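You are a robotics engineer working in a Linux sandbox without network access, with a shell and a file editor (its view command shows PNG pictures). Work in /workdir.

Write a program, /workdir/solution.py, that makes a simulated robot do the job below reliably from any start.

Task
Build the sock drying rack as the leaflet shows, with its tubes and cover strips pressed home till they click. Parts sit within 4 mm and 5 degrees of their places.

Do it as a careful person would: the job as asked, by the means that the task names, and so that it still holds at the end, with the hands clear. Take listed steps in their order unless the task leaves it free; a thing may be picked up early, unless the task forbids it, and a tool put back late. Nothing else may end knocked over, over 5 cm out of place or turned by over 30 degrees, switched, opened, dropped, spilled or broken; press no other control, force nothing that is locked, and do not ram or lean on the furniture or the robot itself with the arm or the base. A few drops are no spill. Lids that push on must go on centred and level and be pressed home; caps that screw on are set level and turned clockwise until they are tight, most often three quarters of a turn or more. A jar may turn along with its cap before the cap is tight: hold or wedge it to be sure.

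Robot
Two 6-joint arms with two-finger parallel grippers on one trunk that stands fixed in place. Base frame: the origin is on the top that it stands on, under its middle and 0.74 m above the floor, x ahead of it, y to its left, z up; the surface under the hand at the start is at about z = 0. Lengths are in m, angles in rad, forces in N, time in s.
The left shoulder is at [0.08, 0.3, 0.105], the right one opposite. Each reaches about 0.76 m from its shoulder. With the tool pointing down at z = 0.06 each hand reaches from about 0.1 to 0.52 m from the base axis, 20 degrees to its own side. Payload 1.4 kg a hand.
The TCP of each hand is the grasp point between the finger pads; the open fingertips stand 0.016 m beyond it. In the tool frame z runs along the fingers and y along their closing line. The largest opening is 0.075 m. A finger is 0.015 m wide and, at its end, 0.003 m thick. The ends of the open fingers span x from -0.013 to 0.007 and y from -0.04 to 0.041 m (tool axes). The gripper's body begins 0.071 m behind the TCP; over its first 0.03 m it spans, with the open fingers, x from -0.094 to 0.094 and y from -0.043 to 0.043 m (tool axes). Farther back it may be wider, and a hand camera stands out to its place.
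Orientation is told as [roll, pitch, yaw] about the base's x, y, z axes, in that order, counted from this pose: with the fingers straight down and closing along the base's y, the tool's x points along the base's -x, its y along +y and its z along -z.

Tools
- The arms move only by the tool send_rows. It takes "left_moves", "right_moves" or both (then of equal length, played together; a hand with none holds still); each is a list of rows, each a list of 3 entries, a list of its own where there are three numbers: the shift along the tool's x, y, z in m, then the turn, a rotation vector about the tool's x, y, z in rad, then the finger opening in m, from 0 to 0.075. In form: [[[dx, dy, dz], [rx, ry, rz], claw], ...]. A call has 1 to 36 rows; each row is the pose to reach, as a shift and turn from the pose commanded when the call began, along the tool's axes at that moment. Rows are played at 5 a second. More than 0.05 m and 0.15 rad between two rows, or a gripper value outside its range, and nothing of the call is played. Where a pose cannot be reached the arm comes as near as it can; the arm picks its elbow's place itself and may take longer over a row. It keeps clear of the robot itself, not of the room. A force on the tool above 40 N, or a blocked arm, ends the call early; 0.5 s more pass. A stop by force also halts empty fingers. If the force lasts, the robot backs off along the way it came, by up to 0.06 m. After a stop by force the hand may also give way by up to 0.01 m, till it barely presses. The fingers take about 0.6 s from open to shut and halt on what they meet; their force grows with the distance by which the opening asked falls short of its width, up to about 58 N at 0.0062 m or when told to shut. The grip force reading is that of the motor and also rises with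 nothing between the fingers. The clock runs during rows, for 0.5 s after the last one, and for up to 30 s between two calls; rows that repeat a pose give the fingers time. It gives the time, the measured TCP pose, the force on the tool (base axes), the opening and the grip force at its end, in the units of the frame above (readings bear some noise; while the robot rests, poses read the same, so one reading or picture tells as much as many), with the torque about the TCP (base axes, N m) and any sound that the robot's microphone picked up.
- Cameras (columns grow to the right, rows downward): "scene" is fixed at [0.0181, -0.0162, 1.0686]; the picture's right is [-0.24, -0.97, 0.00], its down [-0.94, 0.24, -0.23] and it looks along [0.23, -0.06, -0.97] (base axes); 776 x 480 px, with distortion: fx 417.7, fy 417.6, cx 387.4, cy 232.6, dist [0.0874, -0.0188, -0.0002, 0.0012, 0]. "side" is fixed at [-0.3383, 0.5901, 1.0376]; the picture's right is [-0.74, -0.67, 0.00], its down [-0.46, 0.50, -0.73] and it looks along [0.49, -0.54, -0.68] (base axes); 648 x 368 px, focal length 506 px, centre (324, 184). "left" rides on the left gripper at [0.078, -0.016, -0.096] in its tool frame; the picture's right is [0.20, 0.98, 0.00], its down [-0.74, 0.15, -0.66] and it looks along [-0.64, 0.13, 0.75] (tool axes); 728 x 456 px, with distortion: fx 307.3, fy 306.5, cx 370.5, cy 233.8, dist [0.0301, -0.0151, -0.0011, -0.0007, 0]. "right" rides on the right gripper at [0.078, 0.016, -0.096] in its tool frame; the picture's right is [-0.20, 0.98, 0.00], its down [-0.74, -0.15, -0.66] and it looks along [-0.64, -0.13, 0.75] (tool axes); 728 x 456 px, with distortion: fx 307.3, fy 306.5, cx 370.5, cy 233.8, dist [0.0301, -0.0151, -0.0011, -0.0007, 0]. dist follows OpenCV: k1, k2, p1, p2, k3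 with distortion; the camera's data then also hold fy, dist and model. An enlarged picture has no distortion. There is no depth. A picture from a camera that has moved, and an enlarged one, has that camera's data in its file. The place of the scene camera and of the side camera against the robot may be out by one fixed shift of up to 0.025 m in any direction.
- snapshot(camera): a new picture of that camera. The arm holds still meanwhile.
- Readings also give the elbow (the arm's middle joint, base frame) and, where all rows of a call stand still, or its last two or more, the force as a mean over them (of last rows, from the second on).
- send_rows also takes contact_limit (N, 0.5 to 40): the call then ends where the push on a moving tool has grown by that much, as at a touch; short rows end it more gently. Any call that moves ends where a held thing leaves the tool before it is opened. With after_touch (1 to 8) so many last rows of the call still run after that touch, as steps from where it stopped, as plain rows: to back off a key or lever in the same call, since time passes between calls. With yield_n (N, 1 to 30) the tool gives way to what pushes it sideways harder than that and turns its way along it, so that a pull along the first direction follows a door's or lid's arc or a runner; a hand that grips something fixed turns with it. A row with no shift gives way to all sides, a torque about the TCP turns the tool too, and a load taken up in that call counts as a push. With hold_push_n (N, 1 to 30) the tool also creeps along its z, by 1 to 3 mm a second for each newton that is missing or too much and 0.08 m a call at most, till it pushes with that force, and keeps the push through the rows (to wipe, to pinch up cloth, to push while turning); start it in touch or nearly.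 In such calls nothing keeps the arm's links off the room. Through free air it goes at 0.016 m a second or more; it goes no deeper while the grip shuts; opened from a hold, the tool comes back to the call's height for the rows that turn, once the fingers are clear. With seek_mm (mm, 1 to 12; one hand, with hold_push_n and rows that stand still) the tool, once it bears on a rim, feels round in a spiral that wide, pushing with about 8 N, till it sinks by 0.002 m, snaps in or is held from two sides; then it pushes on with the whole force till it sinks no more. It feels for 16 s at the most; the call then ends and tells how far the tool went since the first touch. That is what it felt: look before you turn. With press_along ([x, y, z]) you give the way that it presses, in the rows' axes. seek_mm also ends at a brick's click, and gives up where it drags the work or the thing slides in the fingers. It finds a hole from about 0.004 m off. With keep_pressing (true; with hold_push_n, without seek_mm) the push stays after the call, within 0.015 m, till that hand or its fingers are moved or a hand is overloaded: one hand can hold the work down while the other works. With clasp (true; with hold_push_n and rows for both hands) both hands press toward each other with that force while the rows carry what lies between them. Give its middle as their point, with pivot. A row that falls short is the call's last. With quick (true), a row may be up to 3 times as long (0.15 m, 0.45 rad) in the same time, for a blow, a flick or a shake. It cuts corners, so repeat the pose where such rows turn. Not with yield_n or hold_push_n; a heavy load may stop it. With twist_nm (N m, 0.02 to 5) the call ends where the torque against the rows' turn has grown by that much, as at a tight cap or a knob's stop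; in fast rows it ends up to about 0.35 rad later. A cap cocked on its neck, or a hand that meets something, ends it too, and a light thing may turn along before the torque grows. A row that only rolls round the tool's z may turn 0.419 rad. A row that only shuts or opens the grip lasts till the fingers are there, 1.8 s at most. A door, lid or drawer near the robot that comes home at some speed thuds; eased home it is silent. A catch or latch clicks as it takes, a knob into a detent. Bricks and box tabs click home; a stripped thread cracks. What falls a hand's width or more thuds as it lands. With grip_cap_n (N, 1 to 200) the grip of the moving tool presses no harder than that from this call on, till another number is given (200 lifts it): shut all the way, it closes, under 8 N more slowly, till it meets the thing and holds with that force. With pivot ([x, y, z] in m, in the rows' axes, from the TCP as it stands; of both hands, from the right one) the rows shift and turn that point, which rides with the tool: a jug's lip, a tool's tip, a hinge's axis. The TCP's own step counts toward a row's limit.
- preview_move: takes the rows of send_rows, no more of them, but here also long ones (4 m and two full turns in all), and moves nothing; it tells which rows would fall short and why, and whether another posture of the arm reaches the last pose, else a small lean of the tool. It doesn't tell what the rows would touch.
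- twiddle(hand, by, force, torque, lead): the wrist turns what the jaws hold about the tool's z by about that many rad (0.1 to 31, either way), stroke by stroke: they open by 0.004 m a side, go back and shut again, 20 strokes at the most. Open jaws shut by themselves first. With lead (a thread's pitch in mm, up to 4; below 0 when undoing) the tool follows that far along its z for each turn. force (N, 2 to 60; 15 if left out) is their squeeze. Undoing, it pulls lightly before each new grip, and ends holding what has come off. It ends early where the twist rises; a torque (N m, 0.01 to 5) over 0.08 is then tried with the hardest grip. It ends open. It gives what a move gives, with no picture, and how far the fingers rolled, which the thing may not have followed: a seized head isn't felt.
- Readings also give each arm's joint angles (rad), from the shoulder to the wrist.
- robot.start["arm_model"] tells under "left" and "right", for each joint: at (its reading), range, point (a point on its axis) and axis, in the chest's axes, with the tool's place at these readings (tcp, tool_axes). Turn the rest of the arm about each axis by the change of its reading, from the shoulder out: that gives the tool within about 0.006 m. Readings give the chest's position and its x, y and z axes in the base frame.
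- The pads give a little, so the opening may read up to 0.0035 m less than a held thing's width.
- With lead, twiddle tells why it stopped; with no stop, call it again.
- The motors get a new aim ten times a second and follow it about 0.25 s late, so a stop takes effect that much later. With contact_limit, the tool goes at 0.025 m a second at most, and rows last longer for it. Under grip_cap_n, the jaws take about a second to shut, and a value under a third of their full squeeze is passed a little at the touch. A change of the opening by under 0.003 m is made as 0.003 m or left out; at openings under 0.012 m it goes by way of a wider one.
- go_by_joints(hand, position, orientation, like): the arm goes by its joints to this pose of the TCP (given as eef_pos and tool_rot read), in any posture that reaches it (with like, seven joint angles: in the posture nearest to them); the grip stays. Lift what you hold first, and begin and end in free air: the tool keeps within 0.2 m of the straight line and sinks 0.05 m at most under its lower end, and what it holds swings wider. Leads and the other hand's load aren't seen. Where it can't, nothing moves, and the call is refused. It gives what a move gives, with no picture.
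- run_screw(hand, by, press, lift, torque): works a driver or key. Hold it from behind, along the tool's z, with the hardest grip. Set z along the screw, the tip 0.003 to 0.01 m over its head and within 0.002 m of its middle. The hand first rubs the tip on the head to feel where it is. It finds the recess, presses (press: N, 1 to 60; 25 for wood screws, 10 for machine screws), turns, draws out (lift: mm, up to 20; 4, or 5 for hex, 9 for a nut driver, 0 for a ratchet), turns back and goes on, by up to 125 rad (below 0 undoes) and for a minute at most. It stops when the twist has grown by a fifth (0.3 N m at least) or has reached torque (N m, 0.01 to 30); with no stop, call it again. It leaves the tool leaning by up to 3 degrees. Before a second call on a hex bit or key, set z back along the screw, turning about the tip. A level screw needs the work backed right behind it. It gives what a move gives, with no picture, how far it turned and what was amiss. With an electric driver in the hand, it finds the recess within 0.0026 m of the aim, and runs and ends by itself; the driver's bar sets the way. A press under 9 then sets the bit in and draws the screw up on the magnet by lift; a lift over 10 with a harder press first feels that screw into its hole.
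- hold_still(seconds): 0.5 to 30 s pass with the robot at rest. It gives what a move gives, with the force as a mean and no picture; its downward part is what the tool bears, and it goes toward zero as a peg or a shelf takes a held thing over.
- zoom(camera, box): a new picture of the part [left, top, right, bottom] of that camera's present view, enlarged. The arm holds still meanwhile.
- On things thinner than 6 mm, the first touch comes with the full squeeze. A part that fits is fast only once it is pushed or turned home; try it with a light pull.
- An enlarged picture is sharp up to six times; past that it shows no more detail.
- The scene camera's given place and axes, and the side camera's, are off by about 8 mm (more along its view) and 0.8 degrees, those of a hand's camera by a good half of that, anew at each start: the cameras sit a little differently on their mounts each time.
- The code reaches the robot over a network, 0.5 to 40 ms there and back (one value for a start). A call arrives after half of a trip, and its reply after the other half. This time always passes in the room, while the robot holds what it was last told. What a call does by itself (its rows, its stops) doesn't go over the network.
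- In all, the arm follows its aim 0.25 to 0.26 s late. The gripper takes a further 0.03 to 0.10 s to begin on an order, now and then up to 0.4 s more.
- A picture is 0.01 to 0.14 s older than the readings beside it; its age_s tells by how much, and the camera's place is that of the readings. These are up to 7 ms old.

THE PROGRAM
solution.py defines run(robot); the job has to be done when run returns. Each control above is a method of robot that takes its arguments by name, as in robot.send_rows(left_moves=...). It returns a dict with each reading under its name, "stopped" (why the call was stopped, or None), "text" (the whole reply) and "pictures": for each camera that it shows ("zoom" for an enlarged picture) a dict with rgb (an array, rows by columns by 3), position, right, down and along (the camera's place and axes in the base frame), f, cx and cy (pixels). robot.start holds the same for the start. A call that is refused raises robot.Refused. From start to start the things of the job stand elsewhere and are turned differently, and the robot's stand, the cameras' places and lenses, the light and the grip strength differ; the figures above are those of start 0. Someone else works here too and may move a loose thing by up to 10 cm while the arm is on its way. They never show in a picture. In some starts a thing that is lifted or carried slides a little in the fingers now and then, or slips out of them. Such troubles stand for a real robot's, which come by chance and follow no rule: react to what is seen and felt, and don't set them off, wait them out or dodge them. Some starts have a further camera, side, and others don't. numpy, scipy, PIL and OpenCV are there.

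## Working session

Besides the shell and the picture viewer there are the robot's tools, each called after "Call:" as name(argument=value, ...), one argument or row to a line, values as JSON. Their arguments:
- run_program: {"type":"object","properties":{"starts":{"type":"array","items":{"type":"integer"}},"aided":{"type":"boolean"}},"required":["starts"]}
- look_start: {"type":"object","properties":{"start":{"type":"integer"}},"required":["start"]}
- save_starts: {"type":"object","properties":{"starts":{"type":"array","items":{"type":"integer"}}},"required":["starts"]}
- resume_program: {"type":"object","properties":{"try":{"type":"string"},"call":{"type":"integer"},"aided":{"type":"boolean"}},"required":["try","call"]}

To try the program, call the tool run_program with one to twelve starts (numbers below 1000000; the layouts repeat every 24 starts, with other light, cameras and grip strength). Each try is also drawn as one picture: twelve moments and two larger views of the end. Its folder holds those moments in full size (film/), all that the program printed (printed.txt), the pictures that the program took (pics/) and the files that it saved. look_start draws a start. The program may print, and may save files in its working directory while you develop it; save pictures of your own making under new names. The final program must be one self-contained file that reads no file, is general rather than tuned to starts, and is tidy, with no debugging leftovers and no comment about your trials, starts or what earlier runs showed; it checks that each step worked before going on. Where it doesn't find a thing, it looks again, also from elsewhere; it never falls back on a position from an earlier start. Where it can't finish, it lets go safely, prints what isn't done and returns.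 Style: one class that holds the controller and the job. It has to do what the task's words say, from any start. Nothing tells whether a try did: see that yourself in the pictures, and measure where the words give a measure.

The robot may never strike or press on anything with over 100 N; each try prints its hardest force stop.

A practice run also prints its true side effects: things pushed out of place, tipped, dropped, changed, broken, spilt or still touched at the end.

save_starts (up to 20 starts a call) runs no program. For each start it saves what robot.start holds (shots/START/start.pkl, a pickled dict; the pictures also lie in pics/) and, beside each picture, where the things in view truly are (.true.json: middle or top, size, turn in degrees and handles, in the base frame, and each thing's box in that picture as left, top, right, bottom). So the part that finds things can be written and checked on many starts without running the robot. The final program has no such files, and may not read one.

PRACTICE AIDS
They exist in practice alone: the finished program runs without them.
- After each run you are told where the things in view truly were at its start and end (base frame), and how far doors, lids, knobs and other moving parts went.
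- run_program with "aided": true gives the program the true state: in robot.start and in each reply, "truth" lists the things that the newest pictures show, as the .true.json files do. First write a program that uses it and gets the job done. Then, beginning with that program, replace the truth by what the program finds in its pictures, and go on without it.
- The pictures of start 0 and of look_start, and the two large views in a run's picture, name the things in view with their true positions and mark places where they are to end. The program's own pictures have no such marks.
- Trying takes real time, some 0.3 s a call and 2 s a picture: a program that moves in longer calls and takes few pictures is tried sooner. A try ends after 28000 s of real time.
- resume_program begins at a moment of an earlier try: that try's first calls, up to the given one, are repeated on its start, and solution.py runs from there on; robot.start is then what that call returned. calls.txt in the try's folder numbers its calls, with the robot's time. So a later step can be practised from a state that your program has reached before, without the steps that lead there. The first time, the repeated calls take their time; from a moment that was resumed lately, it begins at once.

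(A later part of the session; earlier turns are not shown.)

Call:
run_program(
  starts=[1028,2060,7001,7004,7007,7010,7013,7016,7019,7022,7028,7052],
)

```text
start 1028: the program ran to its end; ended at 1412 s after 715 calls; force stops 0; side effects: none; picture: runs/052_start1028/film.png
truly, at the start (base frame, m): rack base middle [0.202, 0.007, 0.017], turned 98.0 degrees; notched rail middle [0.323, -0.392, 0.024], turned -176.0 degrees; notched rail middle [0.399, -0.282, 0.024], turned -1.0 degrees; drying rod middle [0.279, 0.324, 0.023], turned -63.0 degrees; drying rod middle [0.309, 0.34, 0.023], turned -63.0 degrees; drying rod middle [0.339, 0.355, 0.023], turned -63.0 degrees; drying rod middle [0.37, 0.371, 0.023], turned -63.0 degrees; drying rod middle [0.4, 0.386, 0.023], turned -63.0 degrees; drying rod middle [0.43, 0.401, 0.023], turned -63.0 degrees; upright tube middle [0.475, -0.223, 0.085], turned -88.0 degrees; upright tube middle [0.477, -0.283, 0.085], turned -88.0 degrees; upright tube middle [0.479, -0.343, 0.085], turned -85.0 degrees; upright tube middle [0.482, -0.402, 0.085], turned -88.0 degrees; cover strip middle [0.154, -0.315, 0.005], turned 173.0 degrees; cover strip middle [0.258, -0.283, 0.005], turned -7.0 degrees; tube holder middle [0.479, -0.312, 0.016], turned -88.0 degrees
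truly, at the end (base frame, m): rack base middle [0.202, 0.007, 0.017], turned 98.0 degrees; notched rail middle [0.186, 0.117, 0.174], turned -82.0 degrees; notched rail middle [0.217, -0.105, 0.174], turned -82.0 degrees; drying rod middle [0.117, -0.004, 0.183], turned -82.0 degrees; drying rod middle [0.185, 0.001, 0.183], turned -82.0 degrees; drying rod middle [0.218, 0.008, 0.183], turned 98.0 degrees; drying rod middle [0.251, 0.015, 0.183], turned 98.0 degrees; drying rod middle [0.15, -0.001, 0.183], turned -82.0 degrees; drying rod middle [0.286, 0.02, 0.183], turned -82.0 degrees; upright tube middle [0.261, 0.128, 0.086], turned -81.0 degrees; upright tube middle [0.111, 0.107, 0.086], turned 105.0 degrees; upright tube middle [0.292, -0.094, 0.086], turned 17.0 degrees; upright tube middle [0.142, -0.115, 0.086], turned -37.0 degrees; cover strip middle [0.217, -0.105, 0.194], turned 98.0 degrees; cover strip middle [0.186, 0.117, 0.194], turned -82.0 degrees

start 2060: the program ran to its end; ended at 1469 s after 747 calls; force stops 0; side effects: none; picture: runs/052_start2060/film.png
truly, at the start (base frame, m): rack base middle [0.202, 0.007, 0.017], turned 98.0 degrees; notched rail middle [0.323, -0.392, 0.024], turned -176.0 degrees; notched rail middle [0.399, -0.282, 0.024], turned -1.0 degrees; drying rod middle [0.279, 0.324, 0.023], turned -63.0 degrees; drying rod middle [0.309, 0.34, 0.023], turned -63.0 degrees; drying rod middle [0.339, 0.355, 0.023], turned -63.0 degrees; drying rod middle [0.37, 0.371, 0.023], turned -63.0 degrees; drying rod middle [0.4, 0.386, 0.023], turned -63.0 degrees; drying rod middle [0.43, 0.401, 0.023], turned -63.0 degrees; upright tube middle [0.475, -0.223, 0.085], turned -88.0 degrees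; upright tube middle [0.477, -0.283, 0.085], turned -88.0 degrees; upright tube middle [0.479, -0.343, 0.085], turned -85.0 degrees; upright tube middle [0.482, -0.402, 0.085], turned -88.0 degrees; cover strip middle [0.154, -0.315, 0.005], turned 173.0 degrees; cover strip middle [0.258, -0.283, 0.005], turned -7.0 degrees; tube holder middle [0.479, -0.312, 0.016], turned -88.0 degrees
truly, at the end (base frame, m): rack base middle [0.202, 0.007, 0.017], turned 98.0 degrees; notched rail middle [0.217, -0.104, 0.174], turned -82.0 degrees; notched rail middle [0.186, 0.118, 0.174], turned -82.0 degrees; drying rod middle [0.184, 0.005, 0.183], turned -82.0 degrees; drying rod middle [0.286, 0.017, 0.183], turned -82.0 degrees; drying rod middle [0.15, 0.001, 0.183], turned -82.0 degrees; drying rod middle [0.252, 0.016, 0.183], turned -82.0 degrees; drying rod middle [0.117, -0.003, 0.183], turned -82.0 degrees; drying rod middle [0.219, 0.008, 0.183], turned -82.0 degrees; upright tube middle [0.262, 0.128, 0.086], turned 35.0 degrees; upright tube middle [0.292, -0.094, 0.086], turned -106.0 degrees; upright tube middle [0.111, 0.108, 0.086], turned 117.0 degrees; upright tube middle [0.142, -0.114, 0.086], turned -104.0 degrees; cover strip middle [0.217, -0.104, 0.194], turned 98.0 degrees; cover strip middle [0.186, 0.118, 0.194], turned -82.0 degrees
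the rail is no longer where it was
out of reach, approached as far as the arm can: row 4 (row 4: the arm would meet the robot's body; short by 0.004 m and 0.052 rad)
out of reach, approached as far as the arm can: row 1 (row 1: the arm would meet the robot's body; short by 0.009 m and 0.017 rad)

start 7001: the program ran to its end; ended at 1429 s after 730 calls; force stops 0; side effects: none; picture: runs/052_start7001/film.png
truly, at the start (base frame, m): rack base middle [0.405, -0.004, 0.017], turned -89.0 degrees; notched rail middle [0.325, -0.43, 0.024], turned -177.0 degrees; notched rail middle [0.394, -0.33, 0.024], turned 9.0 degrees; drying rod middle [0.308, 0.307, 0.023], turned -77.0 degrees; drying rod middle [0.341, 0.315, 0.023], turned -77.0 degrees; drying rod middle [0.374, 0.322, 0.023], turned -77.0 degrees; drying rod middle [0.407, 0.33, 0.023], turned -77.0 degrees; drying rod middle [0.44, 0.337, 0.023], turned -77.0 degrees; drying rod middle [0.473, 0.345, 0.023], turned -77.0 degrees; upright tube middle [0.488, -0.258, 0.085], turned -92.0 degrees; upright tube middle [0.485, -0.318, 0.085], turned -92.0 degrees; upright tube middle [0.483, -0.378, 0.085], turned -92.0 degrees; upright tube middle [0.48, -0.438, 0.085], turned -92.0 degrees; cover strip middle [0.161, -0.18, 0.005], turned -168.0 degrees; cover strip middle [0.251, -0.289, 0.005], turned 7.0 degrees; rod rest middle [0.391, 0.326, 0.013], turned -77.0 degrees
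truly, at the end (base frame, m): rack base middle [0.405, -0.004, 0.017], turned -89.0 degrees; notched rail middle [0.403, 0.109, 0.174], turned -89.0 degrees; notched rail middle [0.407, -0.116, 0.174], turned 91.0 degrees; drying rod middle [0.49, -0.001, 0.183], turned -89.0 degrees; drying rod middle [0.355, -0.006, 0.183], turned -89.0 degrees; drying rod middle [0.321, -0.007, 0.183], turned -89.0 degrees; drying rod middle [0.423, -0.003, 0.183], turned -89.0 degrees; drying rod middle [0.457, -0.003, 0.183], turned -89.0 degrees; drying rod middle [0.389, -0.004, 0.183], turned -89.0 degrees; upright tube middle [0.332, -0.117, 0.086], turned 6.0 degrees; upright tube middle [0.327, 0.107, 0.086], turned -76.0 degrees; upright tube middle [0.479, 0.11, 0.086], turned 18.0 degrees; upright tube middle [0.484, -0.114, 0.086], turned -129.0 degrees; cover strip middle [0.403, 0.109, 0.194], turned -89.0 degrees; cover strip middle [0.407, -0.116, 0.194], turned 91.0 degrees
the strip is no longer where it was
stopped in row 8 (right hand): the held thing left the tool; the commanded pose is now the measured one

start 7004: the program ran to its end; ended at 1400 s after 701 calls; force stops 0; side effects: none; picture: runs/052_start7004/film.png
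truly, at the start (base frame, m): rack base middle [0.202, 0.007, 0.017], turned 98.0 degrees; notched rail middle [0.323, -0.392, 0.024], turned -176.0 degrees; notched rail middle [0.399, -0.282, 0.024], turned -1.0 degrees; drying rod middle [0.279, 0.324, 0.023], turned -63.0 degrees; drying rod middle [0.309, 0.34, 0.023], turned -63.0 degrees; drying rod middle [0.339, 0.355, 0.023], turned -63.0 degrees; drying rod middle [0.37, 0.371, 0.023], turned -63.0 degrees; drying rod middle [0.4, 0.386, 0.023], turned -63.0 degrees; drying rod middle [0.43, 0.401, 0.023], turned -63.0 degrees; upright tube middle [0.475, -0.223, 0.085], turned -88.0 degrees; upright tube middle [0.477, -0.283, 0.085], turned -88.0 degrees; upright tube middle [0.479, -0.343, 0.085], turned -85.0 degrees; upright tube middle [0.482, -0.402, 0.085], turned -88.0 degrees; cover strip middle [0.154, -0.315, 0.005], turned 173.0 degrees; cover strip middle [0.258, -0.283, 0.005], turned -7.0 degrees; tube holder middle [0.479, -0.312, 0.016], turned -88.0 degrees
truly, at the end (base frame, m): rack base middle [0.202, 0.007, 0.017], turned 98.0 degrees; notched rail middle [0.187, 0.117, 0.174], turned -82.0 degrees; notched rail middle [0.218, -0.104, 0.174], turned -82.0 degrees; drying rod middle [0.152, 0.0, 0.183], turned -82.0 degrees; drying rod middle [0.186, 0.001, 0.183], turned -82.0 degrees; drying rod middle [0.118, -0.004, 0.183], turned -82.0 degrees; drying rod middle [0.253, 0.012, 0.183], turned -82.0 degrees; drying rod middle [0.219, 0.009, 0.183], turned -82.0 degrees; drying rod middle [0.287, 0.018, 0.183], turned -82.0 degrees; upright tube middle [0.262, 0.128, 0.086], turned -81.0 degrees; upright tube middle [0.293, -0.094, 0.086], turned 69.0 degrees; upright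 tube middle [0.112, 0.108, 0.086], turned 134.0 degrees; upright tube middle [0.142, -0.114, 0.086], turned -107.0 degrees; cover strip middle [0.218, -0.104, 0.194], turned 98.0 degrees; cover strip middle [0.187, 0.117, 0.194], turned -82.0 degrees
out of reach, approached as far as the arm can: row 4 (row 4: the arm would meet the robot's body; short by 0.004 m and 0.052 rad)

start 7007: the program ran to its end; ended at 1424 s after 696 calls; force stops 0; side effects: none; picture: runs/052_start7007/film.png
truly, at the start (base frame, m): rack base middle [0.319, 0.019, 0.017], turned -102.0 degrees; notched rail middle [0.59, -0.381, 0.024], turned -23.0 degrees; notched rail middle [0.134, 0.036, 0.024], turned -176.0 degrees; drying rod middle [0.195, 0.413, 0.023], turned -111.0 degrees; drying rod middle [0.227, 0.401, 0.023], turned -111.0 degrees; drying rod middle [0.259, 0.389, 0.023], turned -111.0 degrees; drying rod middle [0.291, 0.377, 0.023], turned -111.0 degrees; drying rod middle [0.322, 0.364, 0.023], turned -111.0 degrees; drying rod middle [0.354, 0.352, 0.023], turned -111.0 degrees; upright tube middle [0.443, -0.2, 0.085], turned -93.0 degrees; upright tube middle [0.44, -0.26, 0.085], turned -93.0 degrees; upright tube middle [0.437, -0.32, 0.085], turned -93.0 degrees; upright tube middle [0.434, -0.38, 0.085], turned -93.0 degrees; cover strip middle [0.161, -0.23, 0.005], turned 0.0 degrees; cover strip middle [0.312, -0.257, 0.005], turned 149.0 degrees; tube holder middle [0.438, -0.29, 0.016], turned -93.0 degrees
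truly, at the end (base frame, m): rack base middle [0.319, 0.019, 0.017], turned -101.0 degrees; notched rail middle [0.296, -0.091, 0.174], turned -101.0 degrees; notched rail middle [0.341, 0.129, 0.174], turned -101.0 degrees; drying rod middle [0.235, 0.035, 0.183], turned 78.0 degrees; drying rod middle [0.268, 0.028, 0.183], turned 78.0 degrees; drying rod middle [0.302, 0.022, 0.183], turned 79.0 degrees; drying rod middle [0.335, 0.015, 0.183], turned 79.0 degrees; drying rod middle [0.368, 0.01, 0.183], turned 79.0 degrees; drying rod middle [0.402, 0.004, 0.183], turned 79.0 degrees; upright tube middle [0.371, -0.106, 0.086], turned 7.0 degrees; upright tube middle [0.222, -0.075, 0.086], turned -87.0 degrees; upright tube middle [0.267, 0.144, 0.086], turned 98.0 degrees; upright tube middle [0.416, 0.114, 0.086], turned -5.0 degrees; cover strip middle [0.341, 0.129, 0.194], turned 79.0 degrees; cover strip middle [0.296, -0.091, 0.194], turned 79.0 degrees

start 7010: the program ran to its end; ended at 1357 s after 713 calls; force stops 0; side effects: none; picture: runs/052_start7010/film.png
truly, at the start (base frame, m): rack base middle [0.266, 0.066, 0.017], turned -2.0 degrees; notched rail middle [0.35, -0.37, 0.024], turned -177.0 degrees; notched rail middle [0.408, -0.254, 0.024], turned 1.0 degrees; drying rod middle [0.284, 0.321, 0.023], turned -57.0 degrees; drying rod middle [0.313, 0.34, 0.023], turned -57.0 degrees; drying rod middle [0.341, 0.358, 0.023], turned -57.0 degrees; drying rod middle [0.37, 0.377, 0.023], turned -57.0 degrees; drying rod middle [0.398, 0.396, 0.023], turned -57.0 degrees; drying rod middle [0.426, 0.414, 0.023], turned -57.0 degrees; upright tube middle [0.479, -0.212, 0.085], turned -85.0 degrees;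 upright tube middle [0.484, -0.272, 0.085], turned -85.0 degrees; upright tube middle [0.489, -0.332, 0.085], turned -85.0 degrees; upright tube middle [0.495, -0.392, 0.085], turned -85.0 degrees; cover strip middle [0.08, -0.153, 0.005], turned 49.0 degrees; cover strip middle [0.244, -0.257, 0.005], turned -26.0 degrees; tube holder middle [0.487, -0.302, 0.016], turned -85.0 degrees
truly, at the end (base frame, m): rack base middle [0.265, 0.066, 0.017], turned -2.0 degrees; notched rail middle [0.377, 0.062, 0.174], turned -2.0 degrees; notched rail middle [0.153, 0.07, 0.174], turned -2.0 degrees; drying rod middle [0.262, -0.018, 0.183], turned -2.0 degrees; drying rod middle [0.263, 0.016, 0.183], turned -2.0 degrees; drying rod middle [0.266, 0.084, 0.183], turned 178.0 degrees; drying rod middle [0.268, 0.117, 0.183], turned 178.0 degrees; drying rod middle [0.265, 0.049, 0.183], turned -2.0 degrees; drying rod middle [0.269, 0.151, 0.183], turned 178.0 degrees; upright tube middle [0.375, -0.014, 0.086], turned -95.0 degrees; upright tube middle [0.156, 0.146, 0.086], turned 101.0 degrees; upright tube middle [0.38, 0.138, 0.086], turned -61.0 degrees; upright tube middle [0.151, -0.006, 0.086], turned 28.0 degrees; cover strip middle [0.153, 0.07, 0.194], turned -2.0 degrees; cover strip middle [0.377, 0.062, 0.194], turned -2.0 degrees
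stopped in row 7 (right hand): the held thing left the tool; the commanded pose is now the measured one

start 7013: the program ran to its end; ended at 1542 s after 802 calls; force stops 0; side effects: none; picture: runs/052_start7013/film.png
truly, at the start (base frame, m): rack base middle [0.28, -0.192, 0.017], turned -102.0 degrees; notched rail middle [0.446, -0.163, 0.024], turned 0.0 degrees; notched rail middle [0.355, -0.505, 0.024], turned -180.0 degrees; drying rod middle [0.213, 0.182, 0.023], turned -110.0 degrees; drying rod middle [0.245, 0.171, 0.023], turned -110.0 degrees; drying rod middle [0.277, 0.16, 0.023], turned -110.0 degrees; drying rod middle [0.31, 0.148, 0.023], turned -110.0 degrees; drying rod middle [0.342, 0.137, 0.023], turned -110.0 degrees; drying rod middle [0.374, 0.126, 0.023], turned -110.0 degrees; upright tube middle [0.488, -0.384, 0.085], turned -95.0 degrees; upright tube middle [0.483, -0.444, 0.085], turned -95.0 degrees; upright tube middle [0.478, -0.504, 0.085], turned -95.0 degrees; upright tube middle [0.473, -0.563, 0.085], turned -95.0 degrees; cover strip middle [0.133, -0.495, 0.005], turned -167.0 degrees; cover strip middle [0.254, -0.474, 0.005], turned -4.0 degrees; rod rest middle [0.294, 0.154, 0.013], turned -110.0 degrees
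truly, at the end (base frame, m): rack base middle [0.281, -0.192, 0.017], turned -101.0 degrees; notched rail middle [0.302, -0.083, 0.174], turned -101.0 degrees; notched rail middle [0.258, -0.302, 0.174], turned -101.0 degrees; drying rod middle [0.329, -0.202, 0.183], turned -101.0 degrees; drying rod middle [0.363, -0.209, 0.183], turned -101.0 degrees; drying rod middle [0.229, -0.183, 0.183], turned -101.0 degrees; drying rod middle [0.297, -0.196, 0.183], turned -101.0 degrees; drying rod middle [0.263, -0.19, 0.183], turned -101.0 degrees; drying rod middle [0.196, -0.176, 0.183], turned -101.0 degrees; upright tube middle [0.184, -0.287, 0.086], turned -113.0 degrees; upright tube middle [0.228, -0.068, 0.086], turned 1.0 degrees; upright tube middle [0.333, -0.317, 0.086], turned -44.0 degrees; upright tube middle [0.377, -0.098, 0.086], turned -11.0 degrees; cover strip middle [0.302, -0.083, 0.194], turned 79.0 degrees; cover strip middle [0.258, -0.302, 0.194], turned 79.0 degrees
the tube does not go in

start 7016: the program ran to its end; ended at 1380 s after 687 calls; force stops 0; side effects: none; picture: runs/052_start7016/film.png
truly, at the start (base frame, m): rack base middle [0.32, 0.128, 0.017], turned -88.0 degrees; notched rail middle [0.337, -0.199, 0.024], turned -1.0 degrees; notched rail middle [0.383, -0.212, 0.024], turned 1.0 degrees; drying rod middle [0.186, 0.495, 0.023], turned -112.0 degrees; drying rod middle [0.217, 0.482, 0.023], turned -112.0 degrees; drying rod middle [0.249, 0.469, 0.023], turned -112.0 degrees; drying rod middle [0.28, 0.457, 0.023], turned -112.0 degrees; drying rod middle [0.312, 0.444, 0.023], turned -112.0 degrees; drying rod middle [0.343, 0.431, 0.023], turned -112.0 degrees; upright tube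 middle [0.493, -0.108, 0.085], turned -89.0 degrees; upright tube middle [0.494, -0.168, 0.085], turned -89.0 degrees; upright tube middle [0.494, -0.229, 0.085], turned -99.0 degrees; upright tube middle [0.495, -0.288, 0.085], turned -89.0 degrees; cover strip middle [0.086, -0.034, 0.005], turned -172.0 degrees; cover strip middle [0.282, -0.154, 0.005], turned 1.0 degrees; tube holder middle [0.494, -0.198, 0.016], turned -89.0 degrees
truly, at the end (base frame, m): rack base middle [0.32, 0.128, 0.017], turned -88.0 degrees; notched rail middle [0.317, 0.241, 0.174], turned 92.0 degrees; notched rail middle [0.323, 0.016, 0.174], turned -88.0 degrees; drying rod middle [0.405, 0.13, 0.183], turned 92.0 degrees; drying rod middle [0.371, 0.13, 0.183], turned 92.0 degrees; drying rod middle [0.338, 0.129, 0.183], turned 92.0 degrees; drying rod middle [0.235, 0.126, 0.183], turned 92.0 degrees; drying rod middle [0.303, 0.127, 0.183], turned 92.0 degrees; drying rod middle [0.269, 0.126, 0.183], turned 92.0 degrees; upright tube middle [0.393, 0.242, 0.086], turned -16.0 degrees; upright tube middle [0.241, 0.238, 0.086], turned 8.0 degrees; upright tube middle [0.247, 0.014, 0.086], turned 9.0 degrees; upright tube middle [0.399, 0.019, 0.086], turned 2.0 degrees; cover strip middle [0.317, 0.241, 0.194], turned -88.0 degrees; cover strip middle [0.323, 0.016, 0.194], turned -88.0 degrees

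start 7019: the program ran to its end; ended at 1429 s after 729 calls; force stops 0; side effects: none; picture: runs/052_start7019/film.png
truly, at the start (base frame, m): rack base middle [0.278, -0.225, 0.017], turned 177.0 degrees; notched rail middle [0.405, -0.771, 0.024], turned 115.0 degrees; notched rail middle [0.303, -0.578, 0.024], turned -4.0 degrees; drying rod middle [0.209, 0.059, 0.023], turned -79.0 degrees; drying rod middle [0.243, 0.065, 0.023], turned -79.0 degrees; drying rod middle [0.276, 0.072, 0.023], turned -79.0 degrees; drying rod middle [0.309, 0.078, 0.023], turned -79.0 degrees; drying rod middle [0.343, 0.085, 0.023], turned -79.0 degrees; drying rod middle [0.376, 0.092, 0.023], turned -79.0 degrees; upright tube middle [0.476, -0.481, 0.085], turned -98.0 degrees; upright tube middle [0.468, -0.54, 0.085], turned -98.0 degrees; upright tube middle [0.46, -0.6, 0.085], turned -98.0 degrees; upright tube middle [0.453, -0.659, 0.085], turned -98.0 degrees; cover strip middle [0.204, -0.575, 0.005], turned 2.0 degrees; cover strip middle [0.099, -0.535, 0.005], turned -146.0 degrees; small hanger middle [0.447, 0.425, 0.005], turned -90.0 degrees
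truly, at the end (base frame, m): rack base middle [0.279, -0.225, 0.017], turned 177.0 degrees; notched rail middle [0.391, -0.231, 0.174], turned 177.0 degrees; notched rail middle [0.167, -0.22, 0.174], turned 177.0 degrees; drying rod middle [0.278, -0.208, 0.183], turned 177.0 degrees; drying rod middle [0.278, -0.242, 0.183], turned 177.0 degrees; drying rod middle [0.282, -0.174, 0.183], turned 177.0 degrees; drying rod middle [0.276, -0.276, 0.183], turned 177.0 degrees; drying rod middle [0.274, -0.31, 0.183], turned 177.0 degrees; drying rod middle [0.281, -0.14, 0.183], turned -3.0 degrees; upright tube middle [0.163, -0.296, 0.086], turned -87.0 degrees; upright tube middle [0.171, -0.144, 0.086], turned -92.0 degrees; upright tube middle [0.394, -0.155, 0.086], turned -2.0 degrees; upright tube middle [0.387, -0.306, 0.086], turned -1.0 degrees; cover strip middle [0.391, -0.231, 0.194], turned 177.0 degrees; cover strip middle [0.167, -0.22, 0.194], turned -3.0 degrees

start 7022: the program ran to its end; ended at 1372 s after 686 calls; force stops 0; side effects: none; picture: runs/052_start7022/film.png
truly, at the start (base frame, m): rack base middle [0.291, -0.327, 0.017], turned 178.0 degrees; notched rail middle [0.07, -0.579, 0.024], turned 172.0 degrees; notched rail middle [0.344, -0.742, 0.024], turned 170.0 degrees; drying rod middle [0.235, -0.001, 0.023], turned -107.0 degrees; drying rod middle [0.268, -0.011, 0.023], turned -107.0 degrees; drying rod middle [0.3, -0.021, 0.023], turned -107.0 degrees; drying rod middle [0.333, -0.031, 0.023], turned -107.0 degrees; drying rod middle [0.365, -0.041, 0.023], turned -107.0 degrees; drying rod middle [0.398, -0.051, 0.023], turned -107.0 degrees; upright tube middle [0.481, -0.543, 0.085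], turned -102.0 degrees; upright tube middle [0.468, -0.602, 0.085], turned -102.0 degrees; upright tube middle [0.455, -0.66, 0.085], turned -102.0 degrees; upright tube middle [0.442, -0.719, 0.085], turned -102.0 degrees; cover strip middle [0.187, -0.67, 0.005], turned -13.0 degrees; cover strip middle [0.26, -0.622, 0.005], turned 4.0 degrees; small hanger middle [0.447, 0.325, 0.005], turned -90.0 degrees
truly, at the end (base frame, m): rack base middle [0.291, -0.327, 0.017], turned 178.0 degrees; notched rail middle [0.179, -0.322, 0.174], turned 178.0 degrees; notched rail middle [0.402, -0.331, 0.174], turned 178.0 degrees; drying rod middle [0.295, -0.242, 0.183], turned -2.0 degrees; drying rod middle [0.291, -0.343, 0.183], turned 178.0 degrees; drying rod middle [0.29, -0.377, 0.183], turned 178.0 degrees; drying rod middle [0.284, -0.411, 0.183], turned 178.0 degrees; drying rod middle [0.291, -0.31, 0.183], turned 178.0 degrees; drying rod middle [0.291, -0.276, 0.183], turned 178.0 degrees; upright tube middle [0.182, -0.247, 0.086], turned -3.0 degrees; upright tube middle [0.176, -0.398, 0.086], turned 178.0 degrees; upright tube middle [0.4, -0.407, 0.086], turned -172.0 degrees; upright tube middle [0.406, -0.255, 0.086], turned 9.0 degrees; cover strip middle [0.179, -0.322, 0.194], turned -2.0 degrees; cover strip middle [0.402, -0.331, 0.194], turned -2.0 degrees

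start 7028: the program ran to its end; ended at 1414 s after 713 calls; force stops 0; side effects: none; picture: runs/052_start7028/film.png
truly, at the start (base frame, m): rack base middle [0.202, 0.007, 0.017], turned 98.0 degrees; notched rail middle [0.323, -0.392, 0.024], turned -176.0 degrees; notched rail middle [0.399, -0.282, 0.024], turned -1.0 degrees; drying rod middle [0.279, 0.324, 0.023], turned -63.0 degrees; drying rod middle [0.309, 0.34, 0.023], turned -63.0 degrees; drying rod middle [0.339, 0.355, 0.023], turned -63.0 degrees; drying rod middle [0.37, 0.371, 0.023], turned -63.0 degrees; drying rod middle [0.4, 0.386, 0.023], turned -63.0 degrees; drying rod middle [0.43, 0.401, 0.023], turned -63.0 degrees; upright tube middle [0.475, -0.223, 0.085], turned -88.0 degrees; upright tube middle [0.477, -0.283, 0.085], turned -88.0 degrees; upright tube middle [0.479, -0.343, 0.085], turned -85.0 degrees; upright tube middle [0.482, -0.402, 0.085], turned -88.0 degrees; cover strip middle [0.154, -0.315, 0.005], turned 173.0 degrees; cover strip middle [0.258, -0.283, 0.005], turned -7.0 degrees; tube holder middle [0.479, -0.312, 0.016], turned -88.0 degrees
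truly, at the end (base frame, m): rack base middle [0.202, 0.007, 0.017], turned 98.0 degrees; notched rail middle [0.217, -0.104, 0.174], turned -82.0 degrees; notched rail middle [0.187, 0.118, 0.174], turned -82.0 degrees; drying rod middle [0.185, 0.002, 0.183], turned -82.0 degrees; drying rod middle [0.218, 0.007, 0.183], turned 98.0 degrees; drying rod middle [0.252, 0.016, 0.183], turned 98.0 degrees; drying rod middle [0.117, -0.004, 0.183], turned -82.0 degrees; drying rod middle [0.286, 0.019, 0.183], turned -82.0 degrees; drying rod middle [0.152, 0.001, 0.183], turned -82.0 degrees; upright tube middle [0.262, 0.128, 0.086], turned -84.0 degrees; upright tube middle [0.142, -0.114, 0.086], turned -36.0 degrees; upright tube middle [0.112, 0.108, 0.086], turned 49.0 degrees; upright tube middle [0.292, -0.094, 0.086], turned -113.0 degrees; cover strip middle [0.217, -0.104, 0.194], turned 98.0 degrees; cover strip middle [0.187, 0.118, 0.194], turned -82.0 degrees

start 7052: the program ran to its end; ended at 2407 s after 1100 calls; force stops 0; side effects: none; picture: runs/052_start7052/film.png
truly, at the start (base frame, m): rack base middle [0.202, 0.007, 0.017], turned 98.0 degrees; notched rail middle [0.323, -0.392, 0.024], turned -176.0 degrees; notched rail middle [0.399, -0.282, 0.024], turned -1.0 degrees; drying rod middle [0.279, 0.324, 0.023], turned -63.0 degrees; drying rod middle [0.309, 0.34, 0.023], turned -63.0 degrees; drying rod middle [0.339, 0.355, 0.023], turned -63.0 degrees; drying rod middle [0.37, 0.371, 0.023], turned -63.0 degrees; drying rod middle [0.4, 0.386, 0.023], turned -63.0 degrees; drying rod middle [0.43, 0.401, 0.023], turned -63.0 degrees; upright tube middle [0.475, -0.223, 0.085], turned -88.0 degrees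; upright tube middle [0.477, -0.283, 0.085], turned -88.0 degrees; upright tube middle [0.479, -0.343, 0.085], turned -85.0 degrees; upright tube middle [0.482, -0.402, 0.085], turned -88.0 degrees; cover strip middle [0.154, -0.315, 0.005], turned 173.0 degrees; cover strip middle [0.258, -0.283, 0.005], turned -7.0 degrees; tube holder middle [0.479, -0.312, 0.016], turned -88.0 degrees
truly, at the end (base frame, m): rack base middle [0.202, 0.007, 0.017], turned 98.0 degrees; notched rail middle [0.217, -0.105, 0.174], turned -82.0 degrees; notched rail middle [0.186, 0.118, 0.174], turned -82.0 degrees; drying rod middle [0.218, 0.007, 0.183], turned 98.0 degrees; drying rod middle [0.252, 0.012, 0.183], turned 98.0 degrees; drying rod middle [0.118, -0.006, 0.183], turned -82.0 degrees; drying rod middle [0.185, 0.005, 0.183], turned 98.0 degrees; drying rod middle [0.286, 0.016, 0.183], turned -82.0 degrees; drying rod middle [0.151, 0.0, 0.183], turned -82.0 degrees; upright tube middle [0.292, -0.094, 0.086], turned 12.0 degrees; upright tube middle [0.112, 0.108, 0.086], turned 121.0 degrees; upright tube middle [0.142, -0.114, 0.086], turned -90.0 degrees; upright tube middle [0.262, 0.128, 0.086], turned 20.0 degrees; cover strip middle [0.218, -0.105, 0.194], turned 98.0 degrees; cover strip middle [0.186, 0.118, 0.194], turned -82.0 degrees
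stopped in row 10 (right hand): the held thing left the tool; the commanded pose is now the measured one
the strip does not click
the strip does not click
the strip does not click
the strip does not click
the strip does not click
the strip does not click
the strip does not click
Not done: strip
```

View /workdir/runs/052_start7052/film.png

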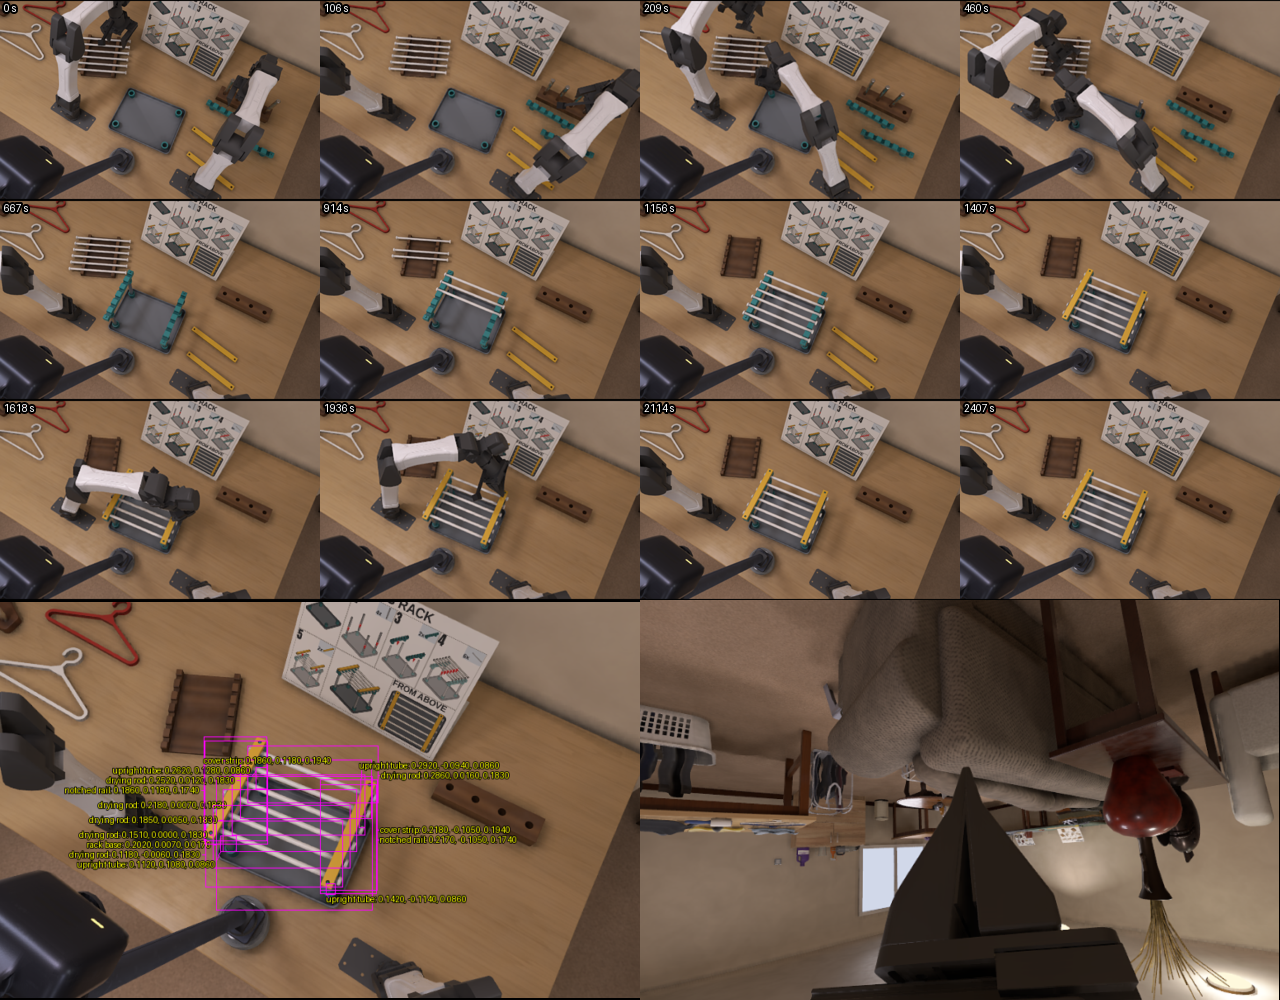

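```bash
cd /workdir; head -5 runs/052_start7052/calls.txt | cut -c1-300; grep -n -i -E 'click|left the tool|thud' runs/052_start7052/calls.txt | cut -c1-260; ls runs/052_start7052/film; ls src; wc -l src/*
```

```text
1 3.8 s send_rows
2 7.4 s send_rows
3 12.3 s send_rows
4 14.5 s send_rows
5 19.2 s send_rows
00_0s.png
01_106s.png
02_209s.png
03_460s.png
04_667s.png
05_914s.png
06_1156s.png
07_1407s.png
08_1618s.png
09_1936s.png
10_2114s.png
11_2407s.png
dev.py
draw.py
kin.py
main.py
plan.py
shapes.py
vision.py
   103 src/dev.py
    16 src/draw.py
   181 src/kin.py
   846 src/main.py
   330 src/plan.py
   287 src/shapes.py
   348 src/vision.py
  2111 total
```

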